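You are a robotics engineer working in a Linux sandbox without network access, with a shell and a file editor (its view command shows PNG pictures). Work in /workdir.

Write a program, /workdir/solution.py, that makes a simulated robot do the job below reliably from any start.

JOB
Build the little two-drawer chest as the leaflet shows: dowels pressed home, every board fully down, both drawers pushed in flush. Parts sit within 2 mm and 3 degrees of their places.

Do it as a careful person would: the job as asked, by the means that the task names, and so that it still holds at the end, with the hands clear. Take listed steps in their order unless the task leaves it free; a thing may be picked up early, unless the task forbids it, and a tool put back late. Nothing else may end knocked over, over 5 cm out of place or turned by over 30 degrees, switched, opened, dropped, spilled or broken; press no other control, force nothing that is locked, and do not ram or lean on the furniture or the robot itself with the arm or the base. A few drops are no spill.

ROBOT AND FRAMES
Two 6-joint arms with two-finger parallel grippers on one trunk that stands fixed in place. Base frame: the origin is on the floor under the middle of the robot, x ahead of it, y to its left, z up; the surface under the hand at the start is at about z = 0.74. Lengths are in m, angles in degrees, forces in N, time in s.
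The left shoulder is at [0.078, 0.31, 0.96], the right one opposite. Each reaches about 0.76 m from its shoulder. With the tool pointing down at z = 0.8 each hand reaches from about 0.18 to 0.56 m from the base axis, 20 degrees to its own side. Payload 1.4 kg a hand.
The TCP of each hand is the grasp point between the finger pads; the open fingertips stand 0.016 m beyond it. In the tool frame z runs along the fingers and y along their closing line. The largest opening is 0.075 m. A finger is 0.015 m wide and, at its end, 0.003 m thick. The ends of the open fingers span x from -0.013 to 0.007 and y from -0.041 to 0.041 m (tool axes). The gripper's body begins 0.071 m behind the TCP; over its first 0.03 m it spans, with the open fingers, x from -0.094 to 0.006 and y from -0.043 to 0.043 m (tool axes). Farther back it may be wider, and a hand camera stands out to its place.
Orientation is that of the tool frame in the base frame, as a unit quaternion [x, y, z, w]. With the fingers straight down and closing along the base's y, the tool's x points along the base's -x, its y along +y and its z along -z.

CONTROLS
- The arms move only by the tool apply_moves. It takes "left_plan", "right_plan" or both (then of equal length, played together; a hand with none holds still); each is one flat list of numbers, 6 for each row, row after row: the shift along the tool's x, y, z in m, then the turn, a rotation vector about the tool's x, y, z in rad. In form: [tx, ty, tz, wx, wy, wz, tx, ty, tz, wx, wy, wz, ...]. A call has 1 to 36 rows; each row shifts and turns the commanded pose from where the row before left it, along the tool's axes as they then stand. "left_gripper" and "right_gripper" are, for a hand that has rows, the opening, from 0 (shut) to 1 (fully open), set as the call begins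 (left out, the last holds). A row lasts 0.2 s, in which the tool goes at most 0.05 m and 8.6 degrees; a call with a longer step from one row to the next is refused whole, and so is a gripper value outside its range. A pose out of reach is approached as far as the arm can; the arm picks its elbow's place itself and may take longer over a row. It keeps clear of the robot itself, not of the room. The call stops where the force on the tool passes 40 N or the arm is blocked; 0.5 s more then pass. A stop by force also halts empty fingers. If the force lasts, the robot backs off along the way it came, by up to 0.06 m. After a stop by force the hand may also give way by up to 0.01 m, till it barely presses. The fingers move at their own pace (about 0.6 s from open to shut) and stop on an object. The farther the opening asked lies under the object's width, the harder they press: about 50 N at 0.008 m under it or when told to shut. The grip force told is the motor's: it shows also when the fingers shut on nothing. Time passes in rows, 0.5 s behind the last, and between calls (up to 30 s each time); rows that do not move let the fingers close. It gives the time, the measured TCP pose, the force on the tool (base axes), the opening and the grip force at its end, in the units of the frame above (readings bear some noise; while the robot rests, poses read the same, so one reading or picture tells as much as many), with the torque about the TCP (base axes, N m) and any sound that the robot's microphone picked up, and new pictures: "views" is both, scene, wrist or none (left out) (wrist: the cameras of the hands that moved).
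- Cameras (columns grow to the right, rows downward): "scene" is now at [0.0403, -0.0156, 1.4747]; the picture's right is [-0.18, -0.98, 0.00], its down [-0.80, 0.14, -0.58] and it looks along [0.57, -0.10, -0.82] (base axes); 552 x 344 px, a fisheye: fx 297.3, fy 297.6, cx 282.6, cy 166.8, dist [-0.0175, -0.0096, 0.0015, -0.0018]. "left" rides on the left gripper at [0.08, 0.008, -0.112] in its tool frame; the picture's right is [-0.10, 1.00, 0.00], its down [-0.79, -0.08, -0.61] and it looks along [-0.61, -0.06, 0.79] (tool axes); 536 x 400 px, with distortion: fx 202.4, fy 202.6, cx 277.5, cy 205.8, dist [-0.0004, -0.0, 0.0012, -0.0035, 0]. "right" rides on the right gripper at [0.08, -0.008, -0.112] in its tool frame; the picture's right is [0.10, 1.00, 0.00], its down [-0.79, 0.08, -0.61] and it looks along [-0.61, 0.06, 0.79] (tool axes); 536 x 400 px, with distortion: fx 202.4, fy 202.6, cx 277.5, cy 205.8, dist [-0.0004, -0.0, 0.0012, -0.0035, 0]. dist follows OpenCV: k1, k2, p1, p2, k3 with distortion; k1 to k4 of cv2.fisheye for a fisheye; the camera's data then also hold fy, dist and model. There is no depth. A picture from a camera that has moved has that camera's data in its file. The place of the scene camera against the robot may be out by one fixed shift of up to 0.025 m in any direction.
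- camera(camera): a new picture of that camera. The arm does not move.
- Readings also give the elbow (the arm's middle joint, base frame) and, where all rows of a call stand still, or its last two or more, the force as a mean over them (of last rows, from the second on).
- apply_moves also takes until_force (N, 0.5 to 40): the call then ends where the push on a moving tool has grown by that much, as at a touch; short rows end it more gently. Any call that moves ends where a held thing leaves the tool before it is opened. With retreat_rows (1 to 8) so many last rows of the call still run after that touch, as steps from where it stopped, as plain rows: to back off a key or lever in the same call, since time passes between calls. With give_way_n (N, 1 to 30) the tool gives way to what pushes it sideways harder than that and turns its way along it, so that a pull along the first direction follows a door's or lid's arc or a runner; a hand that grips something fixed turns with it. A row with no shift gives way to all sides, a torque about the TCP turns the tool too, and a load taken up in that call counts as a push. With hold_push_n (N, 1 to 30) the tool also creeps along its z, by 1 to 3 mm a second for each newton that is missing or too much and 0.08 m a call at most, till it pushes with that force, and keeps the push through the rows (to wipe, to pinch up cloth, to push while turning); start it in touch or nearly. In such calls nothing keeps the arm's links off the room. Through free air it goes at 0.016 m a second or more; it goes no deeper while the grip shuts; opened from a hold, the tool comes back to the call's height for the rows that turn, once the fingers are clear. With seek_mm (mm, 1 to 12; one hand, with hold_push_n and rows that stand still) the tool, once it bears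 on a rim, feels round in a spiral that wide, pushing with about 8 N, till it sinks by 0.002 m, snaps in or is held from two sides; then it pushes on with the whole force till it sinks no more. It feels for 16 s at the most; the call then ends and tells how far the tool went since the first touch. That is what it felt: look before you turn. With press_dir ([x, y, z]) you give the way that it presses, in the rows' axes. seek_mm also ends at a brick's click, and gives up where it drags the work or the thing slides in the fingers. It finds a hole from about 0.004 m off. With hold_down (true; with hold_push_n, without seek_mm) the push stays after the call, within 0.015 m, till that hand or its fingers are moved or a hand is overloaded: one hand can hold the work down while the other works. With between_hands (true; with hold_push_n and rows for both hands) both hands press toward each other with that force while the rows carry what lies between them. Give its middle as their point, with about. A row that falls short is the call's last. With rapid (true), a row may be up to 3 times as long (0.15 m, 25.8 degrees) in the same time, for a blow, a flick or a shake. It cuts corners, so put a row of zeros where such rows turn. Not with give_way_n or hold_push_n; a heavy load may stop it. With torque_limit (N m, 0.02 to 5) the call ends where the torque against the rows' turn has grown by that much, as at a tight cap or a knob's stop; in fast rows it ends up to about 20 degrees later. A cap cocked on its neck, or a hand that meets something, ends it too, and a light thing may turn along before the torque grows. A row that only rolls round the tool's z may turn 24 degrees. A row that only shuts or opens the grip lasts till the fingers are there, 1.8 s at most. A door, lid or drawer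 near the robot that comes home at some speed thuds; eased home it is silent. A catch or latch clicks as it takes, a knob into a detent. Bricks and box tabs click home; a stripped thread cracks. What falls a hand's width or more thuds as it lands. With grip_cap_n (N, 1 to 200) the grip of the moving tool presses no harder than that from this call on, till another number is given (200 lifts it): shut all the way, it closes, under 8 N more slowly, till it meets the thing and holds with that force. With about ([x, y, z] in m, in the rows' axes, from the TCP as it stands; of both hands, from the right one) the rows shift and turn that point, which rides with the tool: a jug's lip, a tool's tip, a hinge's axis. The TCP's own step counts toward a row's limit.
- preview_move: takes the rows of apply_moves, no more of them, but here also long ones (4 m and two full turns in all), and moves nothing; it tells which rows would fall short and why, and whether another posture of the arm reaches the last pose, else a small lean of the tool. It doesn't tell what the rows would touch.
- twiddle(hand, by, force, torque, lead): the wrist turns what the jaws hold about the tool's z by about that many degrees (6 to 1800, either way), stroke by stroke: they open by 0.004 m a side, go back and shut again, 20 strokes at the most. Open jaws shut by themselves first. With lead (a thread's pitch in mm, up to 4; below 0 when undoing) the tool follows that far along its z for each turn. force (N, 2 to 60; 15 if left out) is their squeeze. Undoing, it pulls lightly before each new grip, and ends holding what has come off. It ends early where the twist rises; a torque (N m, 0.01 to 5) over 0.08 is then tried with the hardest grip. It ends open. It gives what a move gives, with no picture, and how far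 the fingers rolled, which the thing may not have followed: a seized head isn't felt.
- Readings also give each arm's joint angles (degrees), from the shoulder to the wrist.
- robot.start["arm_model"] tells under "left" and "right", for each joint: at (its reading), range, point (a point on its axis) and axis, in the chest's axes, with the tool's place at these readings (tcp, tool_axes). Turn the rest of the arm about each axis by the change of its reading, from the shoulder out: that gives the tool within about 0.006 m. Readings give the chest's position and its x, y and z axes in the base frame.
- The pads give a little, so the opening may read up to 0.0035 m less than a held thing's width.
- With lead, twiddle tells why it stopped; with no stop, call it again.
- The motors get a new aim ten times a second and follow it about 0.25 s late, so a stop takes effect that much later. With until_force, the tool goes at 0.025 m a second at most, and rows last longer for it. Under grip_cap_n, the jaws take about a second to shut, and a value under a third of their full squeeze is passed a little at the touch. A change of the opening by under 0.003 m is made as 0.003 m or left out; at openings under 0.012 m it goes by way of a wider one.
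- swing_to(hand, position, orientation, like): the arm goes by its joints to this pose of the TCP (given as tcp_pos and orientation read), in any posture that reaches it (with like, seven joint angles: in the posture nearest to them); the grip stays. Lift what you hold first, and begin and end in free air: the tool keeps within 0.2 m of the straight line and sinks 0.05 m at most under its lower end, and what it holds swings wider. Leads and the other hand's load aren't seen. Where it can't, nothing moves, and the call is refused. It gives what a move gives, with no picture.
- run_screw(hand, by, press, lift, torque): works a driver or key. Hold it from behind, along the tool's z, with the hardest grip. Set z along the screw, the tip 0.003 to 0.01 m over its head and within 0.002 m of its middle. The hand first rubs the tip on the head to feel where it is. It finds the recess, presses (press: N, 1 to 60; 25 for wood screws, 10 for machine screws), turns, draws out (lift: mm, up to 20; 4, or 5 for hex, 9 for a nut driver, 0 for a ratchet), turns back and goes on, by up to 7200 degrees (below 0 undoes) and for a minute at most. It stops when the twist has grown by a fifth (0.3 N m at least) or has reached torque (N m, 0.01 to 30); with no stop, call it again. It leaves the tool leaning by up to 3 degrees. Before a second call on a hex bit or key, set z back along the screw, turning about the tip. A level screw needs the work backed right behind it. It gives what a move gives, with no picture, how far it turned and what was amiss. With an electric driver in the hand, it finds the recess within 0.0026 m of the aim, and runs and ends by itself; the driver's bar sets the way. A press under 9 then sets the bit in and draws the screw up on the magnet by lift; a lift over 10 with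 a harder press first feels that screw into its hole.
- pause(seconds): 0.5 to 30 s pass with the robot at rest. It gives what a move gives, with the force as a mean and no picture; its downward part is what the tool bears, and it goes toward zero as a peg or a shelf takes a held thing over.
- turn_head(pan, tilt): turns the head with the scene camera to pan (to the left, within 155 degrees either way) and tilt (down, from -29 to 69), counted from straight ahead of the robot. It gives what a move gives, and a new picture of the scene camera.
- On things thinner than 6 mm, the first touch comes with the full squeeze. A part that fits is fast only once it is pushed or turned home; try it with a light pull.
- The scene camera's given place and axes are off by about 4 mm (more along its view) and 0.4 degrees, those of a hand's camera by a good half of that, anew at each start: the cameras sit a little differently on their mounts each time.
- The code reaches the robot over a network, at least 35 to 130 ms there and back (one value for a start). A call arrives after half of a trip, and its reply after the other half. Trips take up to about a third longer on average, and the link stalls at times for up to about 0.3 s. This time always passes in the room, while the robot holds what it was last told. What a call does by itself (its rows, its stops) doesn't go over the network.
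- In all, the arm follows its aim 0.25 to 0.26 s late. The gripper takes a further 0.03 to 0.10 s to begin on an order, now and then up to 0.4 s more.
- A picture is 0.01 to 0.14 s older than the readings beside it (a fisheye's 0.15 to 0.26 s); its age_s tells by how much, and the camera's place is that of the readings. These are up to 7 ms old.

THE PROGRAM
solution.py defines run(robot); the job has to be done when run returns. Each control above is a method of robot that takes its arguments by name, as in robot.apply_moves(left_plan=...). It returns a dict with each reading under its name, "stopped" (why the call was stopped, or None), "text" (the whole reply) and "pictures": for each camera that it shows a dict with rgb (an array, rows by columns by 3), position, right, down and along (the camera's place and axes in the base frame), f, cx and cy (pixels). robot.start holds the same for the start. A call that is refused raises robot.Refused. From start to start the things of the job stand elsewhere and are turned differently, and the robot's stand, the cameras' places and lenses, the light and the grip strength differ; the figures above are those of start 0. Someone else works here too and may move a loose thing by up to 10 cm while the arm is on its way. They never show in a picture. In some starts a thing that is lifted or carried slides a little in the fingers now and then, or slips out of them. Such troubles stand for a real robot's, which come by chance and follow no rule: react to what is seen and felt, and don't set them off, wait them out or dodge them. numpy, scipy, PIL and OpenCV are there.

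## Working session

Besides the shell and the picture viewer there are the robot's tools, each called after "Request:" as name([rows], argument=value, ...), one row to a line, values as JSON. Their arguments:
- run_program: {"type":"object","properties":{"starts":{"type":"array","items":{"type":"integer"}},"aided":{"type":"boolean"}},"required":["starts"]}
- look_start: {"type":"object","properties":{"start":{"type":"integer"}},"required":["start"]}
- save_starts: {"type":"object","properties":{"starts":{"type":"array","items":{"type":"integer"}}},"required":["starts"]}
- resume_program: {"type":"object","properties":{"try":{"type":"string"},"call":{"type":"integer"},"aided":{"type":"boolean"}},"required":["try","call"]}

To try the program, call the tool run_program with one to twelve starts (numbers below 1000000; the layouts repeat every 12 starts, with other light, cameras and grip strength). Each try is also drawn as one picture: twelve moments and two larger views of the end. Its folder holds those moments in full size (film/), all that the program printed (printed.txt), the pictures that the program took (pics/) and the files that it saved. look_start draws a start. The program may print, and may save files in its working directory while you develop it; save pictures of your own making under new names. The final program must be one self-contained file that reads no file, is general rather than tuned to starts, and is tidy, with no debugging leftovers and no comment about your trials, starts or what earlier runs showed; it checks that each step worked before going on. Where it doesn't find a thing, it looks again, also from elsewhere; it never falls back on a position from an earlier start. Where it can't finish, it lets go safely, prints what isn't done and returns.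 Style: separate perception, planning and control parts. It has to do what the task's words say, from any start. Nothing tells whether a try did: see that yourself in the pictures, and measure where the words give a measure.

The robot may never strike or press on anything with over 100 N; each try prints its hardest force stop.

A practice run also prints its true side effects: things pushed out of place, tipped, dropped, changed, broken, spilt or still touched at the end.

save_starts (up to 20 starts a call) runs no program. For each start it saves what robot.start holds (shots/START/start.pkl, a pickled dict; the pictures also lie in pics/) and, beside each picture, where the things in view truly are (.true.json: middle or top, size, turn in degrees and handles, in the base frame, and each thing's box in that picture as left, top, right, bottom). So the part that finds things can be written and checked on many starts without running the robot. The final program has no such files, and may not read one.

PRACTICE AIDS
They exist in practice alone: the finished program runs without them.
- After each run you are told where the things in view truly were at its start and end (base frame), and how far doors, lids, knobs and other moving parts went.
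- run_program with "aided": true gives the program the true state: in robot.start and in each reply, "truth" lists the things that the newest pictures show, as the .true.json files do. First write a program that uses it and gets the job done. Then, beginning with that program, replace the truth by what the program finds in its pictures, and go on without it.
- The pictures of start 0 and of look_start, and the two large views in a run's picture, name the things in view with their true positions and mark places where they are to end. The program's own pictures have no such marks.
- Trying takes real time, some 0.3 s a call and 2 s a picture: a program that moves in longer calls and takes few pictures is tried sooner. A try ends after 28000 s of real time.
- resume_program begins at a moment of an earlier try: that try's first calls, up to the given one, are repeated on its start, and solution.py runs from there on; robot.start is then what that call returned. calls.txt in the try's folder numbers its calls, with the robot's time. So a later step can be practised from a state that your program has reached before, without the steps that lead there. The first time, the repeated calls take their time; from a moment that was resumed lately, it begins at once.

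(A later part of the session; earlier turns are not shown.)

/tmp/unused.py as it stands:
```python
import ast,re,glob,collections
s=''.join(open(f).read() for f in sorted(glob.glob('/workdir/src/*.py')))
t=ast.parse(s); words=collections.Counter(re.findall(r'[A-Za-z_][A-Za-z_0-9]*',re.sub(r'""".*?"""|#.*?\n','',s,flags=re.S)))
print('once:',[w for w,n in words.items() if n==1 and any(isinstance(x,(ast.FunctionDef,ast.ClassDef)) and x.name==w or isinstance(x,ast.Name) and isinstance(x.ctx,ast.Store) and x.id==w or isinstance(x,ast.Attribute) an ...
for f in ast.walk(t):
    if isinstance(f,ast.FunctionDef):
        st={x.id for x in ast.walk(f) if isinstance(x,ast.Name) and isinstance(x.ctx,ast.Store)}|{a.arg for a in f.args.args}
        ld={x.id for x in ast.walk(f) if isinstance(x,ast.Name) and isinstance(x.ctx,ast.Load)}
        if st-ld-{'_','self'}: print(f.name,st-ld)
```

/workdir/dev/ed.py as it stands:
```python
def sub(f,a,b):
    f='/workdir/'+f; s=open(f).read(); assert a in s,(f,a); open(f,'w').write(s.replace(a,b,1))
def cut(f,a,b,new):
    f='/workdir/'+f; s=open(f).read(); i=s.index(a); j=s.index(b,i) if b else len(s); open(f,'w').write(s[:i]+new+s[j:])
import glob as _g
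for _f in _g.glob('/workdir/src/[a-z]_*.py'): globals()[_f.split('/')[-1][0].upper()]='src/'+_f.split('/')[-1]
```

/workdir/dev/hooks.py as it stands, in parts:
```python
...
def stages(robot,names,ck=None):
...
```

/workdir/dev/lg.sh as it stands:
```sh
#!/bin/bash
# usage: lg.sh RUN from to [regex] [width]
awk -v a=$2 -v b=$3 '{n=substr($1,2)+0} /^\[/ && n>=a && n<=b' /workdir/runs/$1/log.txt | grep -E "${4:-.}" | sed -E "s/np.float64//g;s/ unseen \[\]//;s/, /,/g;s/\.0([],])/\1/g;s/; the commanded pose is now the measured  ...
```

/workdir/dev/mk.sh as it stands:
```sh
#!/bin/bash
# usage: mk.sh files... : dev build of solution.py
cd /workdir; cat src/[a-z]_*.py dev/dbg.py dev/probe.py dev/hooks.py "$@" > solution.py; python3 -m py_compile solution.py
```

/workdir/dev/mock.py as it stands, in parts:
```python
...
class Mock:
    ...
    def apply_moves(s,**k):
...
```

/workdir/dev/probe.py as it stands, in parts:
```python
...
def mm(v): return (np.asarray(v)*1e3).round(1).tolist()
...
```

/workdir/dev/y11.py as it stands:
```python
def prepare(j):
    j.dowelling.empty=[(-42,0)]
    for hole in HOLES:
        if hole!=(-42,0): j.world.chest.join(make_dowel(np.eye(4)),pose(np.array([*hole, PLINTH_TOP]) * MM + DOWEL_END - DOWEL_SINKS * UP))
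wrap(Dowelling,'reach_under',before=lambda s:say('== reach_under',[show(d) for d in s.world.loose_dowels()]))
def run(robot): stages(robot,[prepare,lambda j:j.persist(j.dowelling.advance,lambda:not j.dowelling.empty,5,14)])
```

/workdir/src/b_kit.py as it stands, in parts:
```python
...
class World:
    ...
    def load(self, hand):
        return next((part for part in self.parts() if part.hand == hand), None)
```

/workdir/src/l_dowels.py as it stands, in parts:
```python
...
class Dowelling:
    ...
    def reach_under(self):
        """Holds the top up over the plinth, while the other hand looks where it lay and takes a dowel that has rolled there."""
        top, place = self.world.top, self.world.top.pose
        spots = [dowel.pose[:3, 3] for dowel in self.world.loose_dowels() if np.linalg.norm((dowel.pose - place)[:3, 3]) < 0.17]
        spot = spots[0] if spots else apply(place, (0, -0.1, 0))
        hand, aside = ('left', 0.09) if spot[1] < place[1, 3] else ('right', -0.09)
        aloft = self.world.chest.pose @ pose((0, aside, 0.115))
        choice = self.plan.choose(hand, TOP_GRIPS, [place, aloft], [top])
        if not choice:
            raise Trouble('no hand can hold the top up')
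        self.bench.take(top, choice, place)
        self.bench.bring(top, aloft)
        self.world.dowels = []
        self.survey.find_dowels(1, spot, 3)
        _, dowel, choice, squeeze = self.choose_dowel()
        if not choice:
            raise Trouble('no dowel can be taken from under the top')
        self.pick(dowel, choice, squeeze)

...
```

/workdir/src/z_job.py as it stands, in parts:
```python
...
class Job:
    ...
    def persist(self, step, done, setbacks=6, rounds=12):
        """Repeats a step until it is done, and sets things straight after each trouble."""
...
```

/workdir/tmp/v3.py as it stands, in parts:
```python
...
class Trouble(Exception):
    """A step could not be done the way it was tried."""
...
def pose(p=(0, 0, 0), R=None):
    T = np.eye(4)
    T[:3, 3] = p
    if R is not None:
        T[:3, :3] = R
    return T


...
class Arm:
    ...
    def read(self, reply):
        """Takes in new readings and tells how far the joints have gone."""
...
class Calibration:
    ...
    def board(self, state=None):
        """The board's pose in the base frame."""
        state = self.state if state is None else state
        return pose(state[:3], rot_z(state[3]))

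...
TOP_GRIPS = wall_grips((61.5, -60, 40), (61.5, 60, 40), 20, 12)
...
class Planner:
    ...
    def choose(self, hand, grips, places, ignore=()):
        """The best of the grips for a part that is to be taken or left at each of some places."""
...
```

```bash
cd /workdir; grep -n "class Arm" -A32 src/c_arm.py; sed -n 1,28p dev/probe.py; grep -n "def instrument" -A12 dev/probe.py
```

```text
131:class Arm:
132-    """One arm: its readings, its command, the side of its gears' play, and the sag of its joints."""
133-
134-    def __init__(self, hand, reply):
135-        self.hand = hand
136-        self.q = self.command = read_joints(reply, hand)
137-        self.command_known = True
138-        self.sense, self.sag = np.zeros(6), np.zeros(6)
139-        self.read(reply)
140-
141-    def read(self, reply):
142-        """Takes in new readings and tells how far the joints have gone."""
143-        before, self.q = self.q, read_joints(reply, self.hand)
144-        moved = self.q - before
145-        self.sense = np.clip(self.sense + moved / (0.12 * DEG) * (np.abs(moved) > 0.07 * DEG), -1, 1)
146-        lead = self.command - self.q
147-        self.sag = np.clip(self.sag, lead - 1.3 * STICKING, lead + 1.3 * STICKING)
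148-        self.width, self.force = reply[self.hand + '_width'], reply[self.hand + '_wrist_force']
149-        self.gripping = self.width > 0.001 and reply[self.hand + '_grasp_force'] > 5
150-        return np.linalg.norm(moved)
import types,traceback
def register():
    m=types.ModuleType(Part.__module__); m.__dict__.update(globals()); sys.modules[Part.__module__]=m
def strip(r):
    o=dict(r); o.pop('text',None)
    if 'pictures' in o: o['pictures']={c:{k:v for k,v in p.items() if k!='rgb'} for c,p in o['pictures'].items()}
    return o
LOGF=None
def say(*a):
    global LOGF
    LOGF=LOGF or open('log.txt','a'); print(f'[{P.n} {P.t:.0f}s]',*a,file=LOGF,flush=True)
class Probe:
    def __init__(s,robot): s.robot=robot; s.start=robot.start; s.Refused=robot.Refused; s.n=0; s.t=0; s.log=[('start',{},strip(s.start))]; s.truth={}; s.note(s.start); s.looks=0
    def note(s,r):
        s.t=r.get('t',s.t); s.force={h:np.round(r.get(h+'_wrist_force',[0,0,0])).astype(int).tolist() for h in HANDS}
        if 'truth' in r: s.truth=r['truth']
    def __getattr__(s,name):
        if name.startswith('__'): raise AttributeError(name)
        def f(**k):
            s.n+=1; r=getattr(s.robot,name)(**k); s.log.append((name,k,strip(r))); s.note(r)
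            odd={a:b for a,b in r.items() if a=='heard' or ' hand' in a or 'went since' in a or (a=='stopped' and b)}
            if odd: say('  !',odd)
            return r
        return f
class Pk(pickle.Pickler):
    def persistent_id(s,o): return 'robot' if isinstance(o,Probe) else None
class Un(pickle.Unpickler):
    def persistent_id(s,o): return None
65:def instrument(robot):
66-    global P
67-    P=Probe(robot); wrap(Rig,'look',after_look); wrap(Rig,'settle',after_settle); Trouble.__init__=trouble_init
68-    return P
69-def finish():
70-    pickle.dump(P.log,open('log.pkl','wb')); print('calls',P.n,'t',P.t,'cpu',round(time.process_time()))
```

```bash
cd /workdir; python3 - <<'E'
exec(open('/workdir/dev/ed.py').read())
cut('dev/y11.py',"def run(robot)",None,"""def run(robot):
    robot.start.update(robot.apply_moves(left_plan=[0.0]*6,right_plan=[0.0]*6,views='wrist'))
    stages(robot,[prepare,lambda j:j.persist(j.dowelling.advance,lambda:not j.dowelling.empty,5,14)])
""")
E
dev/mk.sh dev/y11.py
```

```text
(no output)
```

Request:
resume_program(try="055_start1030", call=394, aided=true)

```text
start 1030: the program ran to its end; ended at 881 s after 47 calls; force stops 0; side effects: none; picture: runs/057_start1030/film.png
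truly, at the start (base frame, m): chest plinth middle [0.585, -0.05, 0.757], turned -90.0 degrees; chest side middle [0.5, 0.229, 0.791], turned -90.0 degrees; chest partition middle [0.493, 0.135, 0.791], turned -90.0 degrees; chest side middle [0.5, 0.182, 0.791], turned -90.0 degrees; hardboard back middle [0.5, 0.272, 0.786], turned 0.0 degrees; chest top middle [0.4, -0.05, 0.794], turned -90.0 degrees; trinket drawer middle [0.397, -0.354, 0.785], turned -157.0 degrees; trinket drawer middle [0.687, -0.346, 0.785], turned -104.0 degrees; fluted dowel middle [0.416, -0.201, 0.753], turned -71.0 degrees; fluted dowel middle [0.44, -0.228, 0.767], turned -90.0 degrees; fluted dowel middle [0.557, -0.292, 0.753], turned -79.0 degrees; fluted dowel middle [0.707, -0.133, 0.744], turned -21.0 degrees; purple t-shirt middle [0.529, 0.457, 0.773], its own corners (two of the hem, then the upper outer ends) [[0.551, 0.401, 0.741], [0.504, 0.451, 0.741], [0.54, 0.563, 0.744], [0.565, 0.485, 0.741]], the middle of its top edge [0.559, 0.47, 0.802], 18% lying open; folded teal t-shirt middle [0.51, -0.583, 0.771], turned -89.0 degrees; folded teal t-shirt middle [0.518, -0.578, 0.75], turned -91.0 degrees
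truly, at the end (base frame, m): chest plinth middle [0.506, -0.05, 0.757], turned -90.0 degrees; chest side middle [0.421, 0.229, 0.791], turned -90.0 degrees; chest partition middle [0.415, 0.135, 0.791], turned -90.0 degrees; chest side middle [0.421, 0.182, 0.791], turned -90.0 degrees; hardboard back middle [0.421, 0.272, 0.786], turned 0.0 degrees; chest top middle [0.321, -0.05, 0.794], turned -90.0 degrees; trinket drawer middle [0.34, -0.323, 0.785], turned -155.0 degrees; trinket drawer middle [0.617, -0.345, 0.784], turned -107.0 degrees; fluted dowel middle [0.322, -0.18, 0.753], turned -75.0 degrees; fluted dowel middle [0.464, -0.178, 0.77], turned 162.0 degrees; fluted dowel middle [0.464, 0.077, 0.77], turned -18.0 degrees; fluted dowel middle [0.536, -0.178, 0.77], turned -45.0 degrees; fluted dowel middle [0.536, 0.077, 0.77], turned 87.0 degrees; fluted dowel middle [0.536, -0.05, 0.77], turned 6.0 degrees; blue work board middle [0.421, -0.05, 0.757], turned -90.0 degrees; purple t-shirt middle [0.529, 0.457, 0.773], its own corners (two of the hem, then the upper outer ends) [[0.551, 0.401, 0.741], [0.504, 0.451, 0.741], [0.54, 0.563, 0.744], [0.565, 0.485, 0.741]], the middle of its top edge [0.559, 0.47, 0.802], 18% lying open
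prepare 26 836; Trying again: no loose dowel can be taken
Trying again: no hand can hold the top up
Trying again: no loose dowel can be taken
Trying again: no loose dowel can be taken
Trying again: no hand can hold the top up
FAILED <function run.<locals>.<lambda> at 0x7fa2ece3ba60> 
    return self.take_next()
           ~~~~~~~~~~~~~~^^
  File "solution.py", line 2799, in take_next
    raise Trouble('no loose dowel can be taken')
<run_path>.Trouble: no loose dowel can be taken

calls 46 t 880.9 cpu 21
```

```bash
cd /workdir; dev/lg.sh 057_start1030 0 990 '.' 170 | grep -v "settle\|glide" | sed -n 8,110p
```

```text
17 look r [(281,331)]
19 look r [(247,279)]
21 look r [(169,205)]
23 look r [(154,168)]
25 look r [(207,236)]
26 == join dowel ([-85,0.1,-0.3],[0.1,0.1,0.1]) (None,) ([85,-0.2,0.5],[-0.1,-0.1,-0.1]) (None,)
26 == join dowel ([-85,0.1,-0.3],[0.1,0.1,0.1]) (None,) ([85,-0.2,0.5],[-0.1,-0.1,-0.1]) (None,)
26 == join dowel ([-85,0.1,-0.3],[0.1,0.1,0.1]) (None,) ([85,-0.2,0.5],[-0.1,-0.1,-0.1]) (None,)
26 == join dowel ([-85,0.1,-0.3],[0.1,0.1,0.1]) (None,) ([85,-0.2,0.5],[-0.1,-0.1,-0.1]) (None,)
26 == join dowel ([-85,0.1,-0.3],[0.1,0.1,0.1]) (None,) ([85,-0.2,0.5],[-0.1,-0.1,-0.1]) (None,)
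26 checkpoint prepare
28 look r [(207,273)] unseen [('work board',(59,25))]
28 dowels [([-99.5,-129.3,3.8],[-99,-130,4])]
28 TROUBLE no loose dowel can be taken
28 == recover 
32 look r [(147,181)]
32 dowels [([-100.3,-129.5,3.7],[-99,-130,4])]
32 == reach_under [[-100.3,-129.5,3.7]]
32 TROUBLE no hand can hold the top up
32 == recover 
36 == scene [-0.3,0.3]
36 TROUBLE no loose dowel can be taken
36 == recover 
40 look r [(157,209)] unseen [('work board',(60,28))]
40 dowels [([-100.3,-129,3.8],[-99,-130,4])]
40 TROUBLE no loose dowel can be taken
40 == recover 
44 look r [(166,226)] unseen [('work board',(61,29))]
44 dowels [([-99.7,-129.2,3.8],[-99,-130,4])]
44 == reach_under [[-99.7,-129.2,3.8]]
44 TROUBLE no hand can hold the top up
44 == recover 
46 TROUBLE no loose dowel can be taken
46 Traceback (most recent call last):
```

```bash
cd /workdir; cat > /tmp/g5.py <<'E'
__name__='x'; exec(open('/tmp/k1.py').read())
for ck in ('057_start1030/prepare','051_start230/set_dowels','051_start235/set_dowels'):
  job=load(ck); w=job.world; plan=job.rig.plan; top=w.top; print(mm(job.rig.cal.board()[:3,3]))
  for hand,s in (('left',1),('right',-1)):
    for x in (0,0.03,0.06,0.085):
        print(hand,x,[round(float(plan.choose(hand,TOP_GRIPS,[top.pose,pose((x,s*y,z))],[top]).score),1) for y,z in ((0.03,0.05),(0.03,0.065),(0.09,0.1),(0.09,0.115))])
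E
python3 /tmp/g5.py; grep -n "def make_upright" -A12 src/b_kit.py; grep -n "^UPRIGHTS" -A2 src/b_kit.py
```

```text
[414.7, -53.5, 748.5]
left 0 [-0.6, -0.6, -0.2, -0.6]
left 0.03 [-1.0, -1.1, -1.0, -1.0]
left 0.06 [-1.6, -1.9, -1.4, -1.8]
left 0.085 [-3.6, -inf, -4.9, -inf]
right 0 [-0.2, -0.2, -0.2, -0.2]
right 0.03 [-0.4, -0.6, -0.6, -1.0]
right 0.06 [-1.2, -1.4, -1.5, -2.4]
right 0.085 [-4.0, -5.6, -inf, -inf]
[410.1, 197.8, 749.3]
left 0 [-0.2, -0.2, -0.2, -0.2]
left 0.03 [-0.2, -0.2, -0.2, -0.2]
left 0.06 [-0.2, -0.2, -0.7, -2.8]
left 0.085 [-0.2, -0.6, -4.6, -inf]
right 0 [-3.5, -5.3, -2.5, -2.7]
right 0.03 [-inf, -inf, -inf, -inf]
right 0.06 [-inf, -inf, -inf, -inf]
right 0.085 [-inf, -inf, -inf, -inf]
[404.6, 168.8, 749.8]
left 0 [-0.2, -0.2, -0.2, -0.2]
left 0.03 [-0.2, -0.2, -0.2, -0.2]
left 0.06 [-0.2, -0.2, -0.7, -1.7]
left 0.085 [-0.7, -0.9, -3.4, -5.3]
right 0 [-2.3, -2.3, -1.4, -1.8]
right 0.03 [-4.0, -inf, -2.7, -3.0]
right 0.06 [-inf, -inf, -inf, -inf]
right 0.085 [-inf, -inf, -inf, -inf]
113:def make_upright(name):
114-    rear, y, _ = UPRIGHTS[name]
115-    pins = [(turned([(75, 4), (82.5, 4), (84.7, 2.5)], x), WOOD) for x in PEGS]
116-    return Part(name, [(-67.5, rear, -7.4, 7.4, 0.5, 74.7, WHITE)], pins,
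117-                [(x - 4, x + 4, -4, 4, 75, 85, WOOD) for x in PEGS], pose((0, y * MM, 0)))
118-
119-
120-def make_back():
121-    return Part('back', [(-124.5, 124.5, -1.4, 1.4, -0.3, 73.2, BROWN)], at=pose((0, BACK_Y * MM, 0)))
122-
123-
124-def make_top():
125-    return Part('top', [(-67.4, 67.4, -134.8, 134.8, 0.3, 14.8, WHITE), (55.6, 67.4, -134.8, 134.8, 14.8, 40, WHITE)],
74:UPRIGHTS = {'partition': (54.2, 185, 0), 'right side': (67.5, 232, -127.5), 'left side': (67.5, 279, 127.5)}
75-BACK_Y = 322
76-RACKS = [(y, 40, 8) for _, y, _ in UPRIGHTS.values()] + [(BACK_Y, 75, 2)]
```

```bash
cd /workdir; python3 - <<'E'
exec(open('/workdir/dev/ed.py').read())
cut(L,"        aloft = self.world.chest.pose @ pose((0, aside","        if not choice:\n            raise Trouble('no hand can hold","""        options = [(self.plan.choose(hand, TOP_GRIPS, [place, aloft], [top]), aloft)
                   for aloft in (pose((x, aside, 0.1)) for x in (0.06, 0.03, 0))]
        choice, aloft = next((option for option in options if option[0].score > -3), options[-1])
""")
sub(L,"Holds the top up over the plinth, while the other hand looks where it lay and takes a dowel that has rolled there.","Holds the top up and aside, while the other hand looks where it lay and takes a dowel that has rolled there.")
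E
dev/mk.sh dev/y11.py
```

```text
(no output)
```

Request:
resume_program(try="055_start1030", call=394, aided=true)

```text
start 1030: the program ran to its end; ended at 1094 s after 160 calls; force stops 0; side effects: none; picture: runs/058_start1030/film.png
truly, at the start (base frame, m): chest plinth middle [0.585, -0.05, 0.757], turned -90.0 degrees; chest side middle [0.5, 0.229, 0.791], turned -90.0 degrees; chest partition middle [0.493, 0.135, 0.791], turned -90.0 degrees; chest side middle [0.5, 0.182, 0.791], turned -90.0 degrees; hardboard back middle [0.5, 0.272, 0.786], turned 0.0 degrees; chest top middle [0.4, -0.05, 0.794], turned -90.0 degrees; trinket drawer middle [0.397, -0.354, 0.785], turned -157.0 degrees; trinket drawer middle [0.687, -0.346, 0.785], turned -104.0 degrees; fluted dowel middle [0.416, -0.201, 0.753], turned -71.0 degrees; fluted dowel middle [0.44, -0.228, 0.767], turned -90.0 degrees; fluted dowel middle [0.557, -0.292, 0.753], turned -79.0 degrees; fluted dowel middle [0.707, -0.133, 0.744], turned -21.0 degrees; purple t-shirt middle [0.529, 0.457, 0.773], its own corners (two of the hem, then the upper outer ends) [[0.551, 0.401, 0.741], [0.504, 0.451, 0.741], [0.54, 0.563, 0.744], [0.565, 0.485, 0.741]], the middle of its top edge [0.559, 0.47, 0.802], 18% lying open; folded teal t-shirt middle [0.51, -0.583, 0.771], turned -89.0 degrees; folded teal t-shirt middle [0.518, -0.578, 0.75], turned -91.0 degrees
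truly, at the end (base frame, m): chest plinth middle [0.506, -0.05, 0.757], turned -90.0 degrees; chest side middle [0.421, 0.229, 0.791], turned -90.0 degrees; chest partition middle [0.415, 0.135, 0.791], turned -90.0 degrees; chest side middle [0.421, 0.182, 0.791], turned -90.0 degrees; hardboard back middle [0.421, 0.272, 0.786], turned 0.0 degrees; chest top middle [0.322, -0.051, 0.794], turned -90.0 degrees; trinket drawer middle [0.34, -0.323, 0.785], turned -155.0 degrees; trinket drawer middle [0.618, -0.345, 0.784], turned -107.0 degrees; fluted dowel middle [0.464, -0.05, 0.77], turned -93.0 degrees; fluted dowel middle [0.464, -0.178, 0.77], turned 162.0 degrees; fluted dowel middle [0.464, 0.077, 0.77], turned -18.0 degrees; fluted dowel middle [0.536, -0.178, 0.77], turned -45.0 degrees; fluted dowel middle [0.536, 0.077, 0.77], turned 87.0 degrees; fluted dowel middle [0.536, -0.05, 0.77], turned 6.0 degrees; blue work board middle [0.421, -0.05, 0.757], turned -90.0 degrees; purple t-shirt middle [0.529, 0.457, 0.773], its own corners (two of the hem, then the upper outer ends) [[0.551, 0.401, 0.741], [0.504, 0.451, 0.741], [0.54, 0.563, 0.744], [0.565, 0.485, 0.741]], the middle of its top edge [0.559, 0.47, 0.802], 18% lying open
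prepare 26 835; Trying again: no loose dowel can be taken
Trying again: the left hand does not reach
<lambda> 159 1094; calls 159 t 1093.5 cpu 24
```

```bash
cd /workdir; dev/lg.sh 058_start1030 27 990 '.' 170 | grep -v "settle\|glide" | sed -n 1,90p
```

```text
28 look r [(198,269)] unseen [('work board',(59,26)),('back',(14,5))]
28 dowels [([-99.6,-129.5,3.7],[-99,-130,4])]
28 TROUBLE no loose dowel can be taken
28 == recover 
32 look r [(150,181)]
32 dowels [([-99.9,-129.2,3.8],[-99,-130,4])]
32 == reach_under [[-99.9,-129.2,3.8]]
32 == take top ([-99.9,-0.1,25.2],[-0,-0.2,0.1]) ([-100,0,45],0,0) left -1.4 [61.5,9.4,32.9] [ 0.   -0.59 -0.81]
35 look l [(132,147)]
37 look l [(142,152)]
39 look l [(146,158)]
40 fingers l 0.0 11.9 tip [-39.9,-2,45.1]
42 look l [(155,163)] ('held',(43,43),[13.4,-61.3,30.4],[-0.59,0,-0.8])
44 look l [(82,86)] ('held',(37,36),[13.6,-61.5,30.6],[-0.59,0.01,-0.8])
46 look r [(170,206)] ('held',(22,20),[14.1,-62,30.7],[-0.6,0,-0.8])
46 dowels [([-98.2,-129.4,3.7],[-99,-130,4])]
46 == pick [-98.2,-129.4,3.7] [-99,-130,4] right -1.2 False known 1 empty 1
49 look r [(232,292)] ('held',(0,0),[14.1,-62,30.7],[-0.6,0,-0.8])
52 look r [(195,250)] ('held',(0,0),[14.1,-62,30.7],[-0.6,0,-0.8])
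54 fingers r 0.0 6.5 tip [-87.8,-126.5,1.2]
56 look r [(231,291)] ('held',(0,0),[14.1,-62,30.7],[-0.6,0,-0.8]) ('held',(16,14),[11.1,0.2,11.5],[0.99,0.01,-0.15])
56 == set_down top ([-99.9,-0.1,25.2],[-0,-0.2,0.1])
59 look l [(148,155)] ('held',(42,42),[15.3,-61.4,33.8],[-0.59,-0,-0.81]) ('held',(0,0),[11.1,0.2,11.5],[0.99,0.01,-0.15])
61 look l [(151,164)] ('held',(44,44),[15.5,-61.3,33.7],[-0.59,-0,-0.81]) ('held',(0,0),[11.1,0.2,11.5],[0.99,0.01,-0.15])
61 hover top ([-182.5,1,30.2],[0.2,-0.4,0.4]) ([-97,-1,51],0,0) q [-43,32,103,11,26,37]
63 fingers l 23.9 23.8 tip [-39.8,-8.9,51.6]
65   stray drawer (43,28) [-0.1,-1.7,-0.6] 1.1
65 look l [(168,173)] ('held',(1,1),[11.1,0.2,11.5],[0.99,0.01,-0.15])
65 == hand_over ('right',[11.1,0.2,11.5],[0.99,0.01,-0.15],10.0)
68 look r [(223,249)] ('held',(15,14),[10.9,0.2,11.8],[0.99,-0,-0.15])
70 look lr [(150,157),(207,229)] ('held',(27,25),[11.6,0.1,10.6],[0.98,-0.01,-0.19])
75 look lr [(171,184),(196,209)] ('held',(29,26),[11.5,0.1,10.6],[0.98,-0.01,-0.18])
80 look lr [(170,185),(182,198)] ('held',(25,24),[11.5,0.1,10.7],[0.98,-0.01,-0.18])
88 look lr [(175,188),(139,152)] ('held',(16,12),[11.6,0.1,10.8],[0.98,-0.01,-0.18])
89 fingers l 0.0 6.5 tip [6.9,-84.5,116.1]
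90 fingers r 20.0 20.5 tip [15.5,-90.6,109.9]
92 look lr [(167,180),(180,208)] ('held',(14,13),[-0.9,0.1,15.6],[0.19,0.01,0.98])
93 == insert ('left',[-0.9,0.1,15.6],[0.19,0.01,0.98],15.5) (-42,0)
94 vantage r dowel 2.0 [-129.3,-129.4,160.3]
95 DESYNC ('right',) [ 0.3 -0.1  1.9 -2.5  0.7  0. ]
96   stray drawer (27,17) [1.2,2.4,-0.1] 3.5
96 look l [(213,227),(221,244)] ('held',(14,12),[-0.9,0.1,15.4],[0.17,0,0.98])
97 look l [(215,229),(218,245)] ('held',(14,12),[-0.8,-0.1,15.2],[0.16,-0.01,0.99])
97 TROUBLE the left hand does not reach
97 == recover 
101 == lay_out ('left',[-0.8,-0.1,15.2],[0.16,-0.01,0.99],16.0)
103   stray drawer (25,15) [-7.1,3.4,3] 6.8
103 look l [(112,127)] ('held',(6,5),[-0.8,-0.1,15.2],[0.16,-0.01,0.99])
106 fingers l 16.5 16.6 tip [-130.9,-62.7,49.3]
108 look l [(106,116)]
108 == pick [-127.8,-60.6,43.7] [-128,-60,44] left -0.2 False known 1 empty 1
110 look l [(166,179)]
115 look l [(154,166)]
117 fingers l 0.0 6.5 tip [-131.1,-70.9,41.3]
119 look l [(164,175)] ('held',(16,14),[12.6,-0.1,11.7],[0.99,0.01,-0.16])
119 == hand_over ('left',[12.6,-0.1,11.7],[0.99,0.01,-0.16],8.5)
121 look l [(251,267)] ('held',(16,12),[12.8,-0.2,11.9],[0.99,0,-0.14])
122 wary r [-42.3,91.8,122.8]
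123 look r [(144,158)] ('held',(1,1),[12.8,-0.2,11.9],[0.99,0,-0.14])
125 look lr [(240,259),(178,187)] ('held',(30,22),[13.1,-0,11.2],[0.99,-0,-0.11])
129 look lr [(239,257),(160,174)] ('held',(31,24),[13.2,0,10.9],[0.99,-0.01,-0.12])
133 look lr [(234,247),(151,164)] ('held',(27,21),[13.2,0,10.8],[0.99,-0.01,-0.12])
139 look lr [(206,220),(151,165)] ('held',(16,13),[13,0,11.1],[0.99,-0.01,-0.12])
140 fingers r 0.0 6.5 tip [-23.8,153,114.3]
141 fingers l 20.0 20.5 tip [-15.5,163.2,106.1]
143 look lr [(206,224),(146,155)] ('held',(18,17),[1.3,-0.2,17.6],[0.2,-0.01,0.98])
144 == insert ('right',[1.3,-0.2,17.6],[0.2,-0.01,0.98],13.5) (-42,0)
145 vantage l dowel inf False
146 look r [(284,296)] ('held',(8,6),[1.2,-0.2,17.5],[0.19,-0.01,0.98])
147 look r [(287,298)] ('held',(7,6),[0.9,-0.2,18],[0.17,-0.01,0.99])
149 look r [(265,282)] ('held',(8,5),[0.9,-0.2,18],[0.17,-0.01,0.99])
151 look r [(299,310)] ('held',(7,6),[1.3,-0.1,17.9],[0.19,-0,0.98])
151 entry r [0.5,0.4,-2.7] tilt [-1.2,-0.2] [-2,-1,5] ([44,0,30],-5,4) ([85,0,8],0,0)
151 == drive ('right',[1.3,-0.1,17.9],[0.19,-0,0.98],13.0) (-42,0)
152 bear r 6 foot [-0.7,0,-7.4] tilt [-1.1,-0.1] [-1,0,12] 0 true ([44,0,27],-5,3) ([85,0,8],0,0)
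153 bear r 3 foot [0.4,-0.5,-9.3] tilt [-1.6,-0.2] [-2,-1,14] 0 true ([44,0,25],-4,4) ([85,0,8],0,0)
154   ! {'heard': 'snap'}
154 bear r 3 foot [-0.5,0.1,-12.8] tilt [-1.4,-0.1] [2,1,12] 1 true ([44,0,21],-4,4) ([85,0,8],0,0)
155 bear r 4 foot [-0.6,-0.1,-14.1] tilt [-1.3,-0.4] [0,0,21] 1 true ([44,0,21],-3,4) ([85,0,8],0,0)
157 fingers r 20.0 20.5 tip [42.6,0,20]
159 look r [(246,259)]
159 == join dowel ([-41.8,-0.3,20.9],[0.2,0.1,-0]) ([43,0,21],-3,2) ([85.1,0.6,0.3],[-0,-0.1,0]) ([85,0,8],0,0)
159 checkpoint <lambda>
```

```bash
cd /workdir; for r in 055_start1027 055_start1022; do ls runs/$r/pics | grep png | sed 's/_.*//' | uniq -d | awk '$1>700' | sort -n | tr '\n' ' '; echo; ls runs/$r/pics | grep scene.png | tr '\n' ' '; echo; done
```

```text
726 734 742 750 798 800 801 856 860 868 918 919 924 935 944 945 949 960 969 970 978 980 993 1003 1020 1025 1033 1059 1065 1121 1127 
000_scene.png 002_scene.png 771_scene.png 779_scene.png 
742 747 752 760 764 825 828 831 833 838 842 843 848 850 857 951 955 963 982 986 994 1011 1018 1025 1033 1052 1053 1061 1063 1065 1077 1086 1087 1089 1102 1111 1112 1119 1131 1140 1158 1166 1168 1176 1208 1213 1281 1287 
000_scene.png 002_scene.png 906_scene.png 914_scene.png 
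```

```bash
cd /workdir && cat src/*.py > solution.py && cp solution.py tmp/v4.py && python3 -m py_compile solution.py && awk 'length>130' solution.py | wc -l && python3 /tmp/unused.py; wc -l solution.py; diff tmp/v3.py tmp/v4.py
```

```text
0
once: ['__add__', '__bool__']
3590 solution.py
291a292,295
>     def spare_hands(self):
>         """The hands that hold nothing bigger than a dowel."""
>         return [hand for hand in HANDS if self.load(hand) in (None, *self.dowels)]
> 
2404,2405c2408,2409
<         views = {hand: self.plan.view(hand, points, weights, floor, taken) for hand in HANDS}
<         hand = max(HANDS, key=lambda hand: views[hand][1])
---
>         views = {hand: self.plan.view(hand, points, weights, floor, taken) for hand in self.world.spare_hands()}
>         hand = max(views, key=lambda hand: views[hand][1])
2704c2708
<         self.misses, self.tries = [], 0
---
>         self.misses, self.tries, self.dead_ends = [], 0, 0
2760c2764
<             for dowel, hand in itertools.product(self.world.loose_dowels(), HANDS):
---
>             for dowel, hand in itertools.product(self.world.loose_dowels(), self.world.spare_hands()):
2788a2793,2809
>         if choice:
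>             return self.pick(dowel, choice, squeeze)
>         self.dead_ends += 1
>         if self.dead_ends % 3 == 2:
>             return self.reach_under()
>         self.world.dowels = []
>         raise Trouble('no loose dowel can be taken')
> 
>     def reach_under(self):
>         """Holds the top up and aside, while the other hand looks where it lay and takes a dowel that has rolled there."""
>         top, place = self.world.top, self.world.top.pose
>         spots = [dowel.pose[:3, 3] for dowel in self.world.loose_dowels() if np.linalg.norm((dowel.pose - place)[:3, 3]) < 0.17]
>         spot = spots[0] if spots else apply(place, (0, -0.1, 0))
>         hand, aside = ('left', 0.09) if spot[1] < place[1, 3] else ('right', -0.09)
>         options = [(self.plan.choose(hand, TOP_GRIPS, [place, aloft], [top]), aloft)
>                    for aloft in (pose((x, aside, 0.1)) for x in (0.06, 0.03, 0))]
>         choice, aloft = next((option for option in options if option[0].score > -3), options[-1])
2790,2792c2811,2819
<             self.world.dowels = []
<             raise Trouble('no loose dowel can be taken')
<         return self.pick(dowel, choice, squeeze)
---
>             raise Trouble('no hand can hold the top up')
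>         self.bench.take(top, choice, place)
>         self.bench.bring(top, aloft)
>         self.world.dowels = []
>         self.survey.find_dowels(1, spot, 3)
>         _, dowel, choice, squeeze = self.choose_dowel()
>         if not choice:
>             raise Trouble('no dowel can be taken from under the top')
>         self.pick(dowel, choice, squeeze)
3466,3467c3493,3494
<                 bulky = self.world.load(hand) not in (None, *self.world.dowels)
<                 if not bulky and self.rig.plan.space(hand).clearance(self.rig.tool(hand), arm.width) < 0.01:
---
>                 cramped = self.rig.plan.space(hand).clearance(self.rig.tool(hand), arm.width) < 0.01
>                 if cramped and hand in self.world.spare_hands():
```

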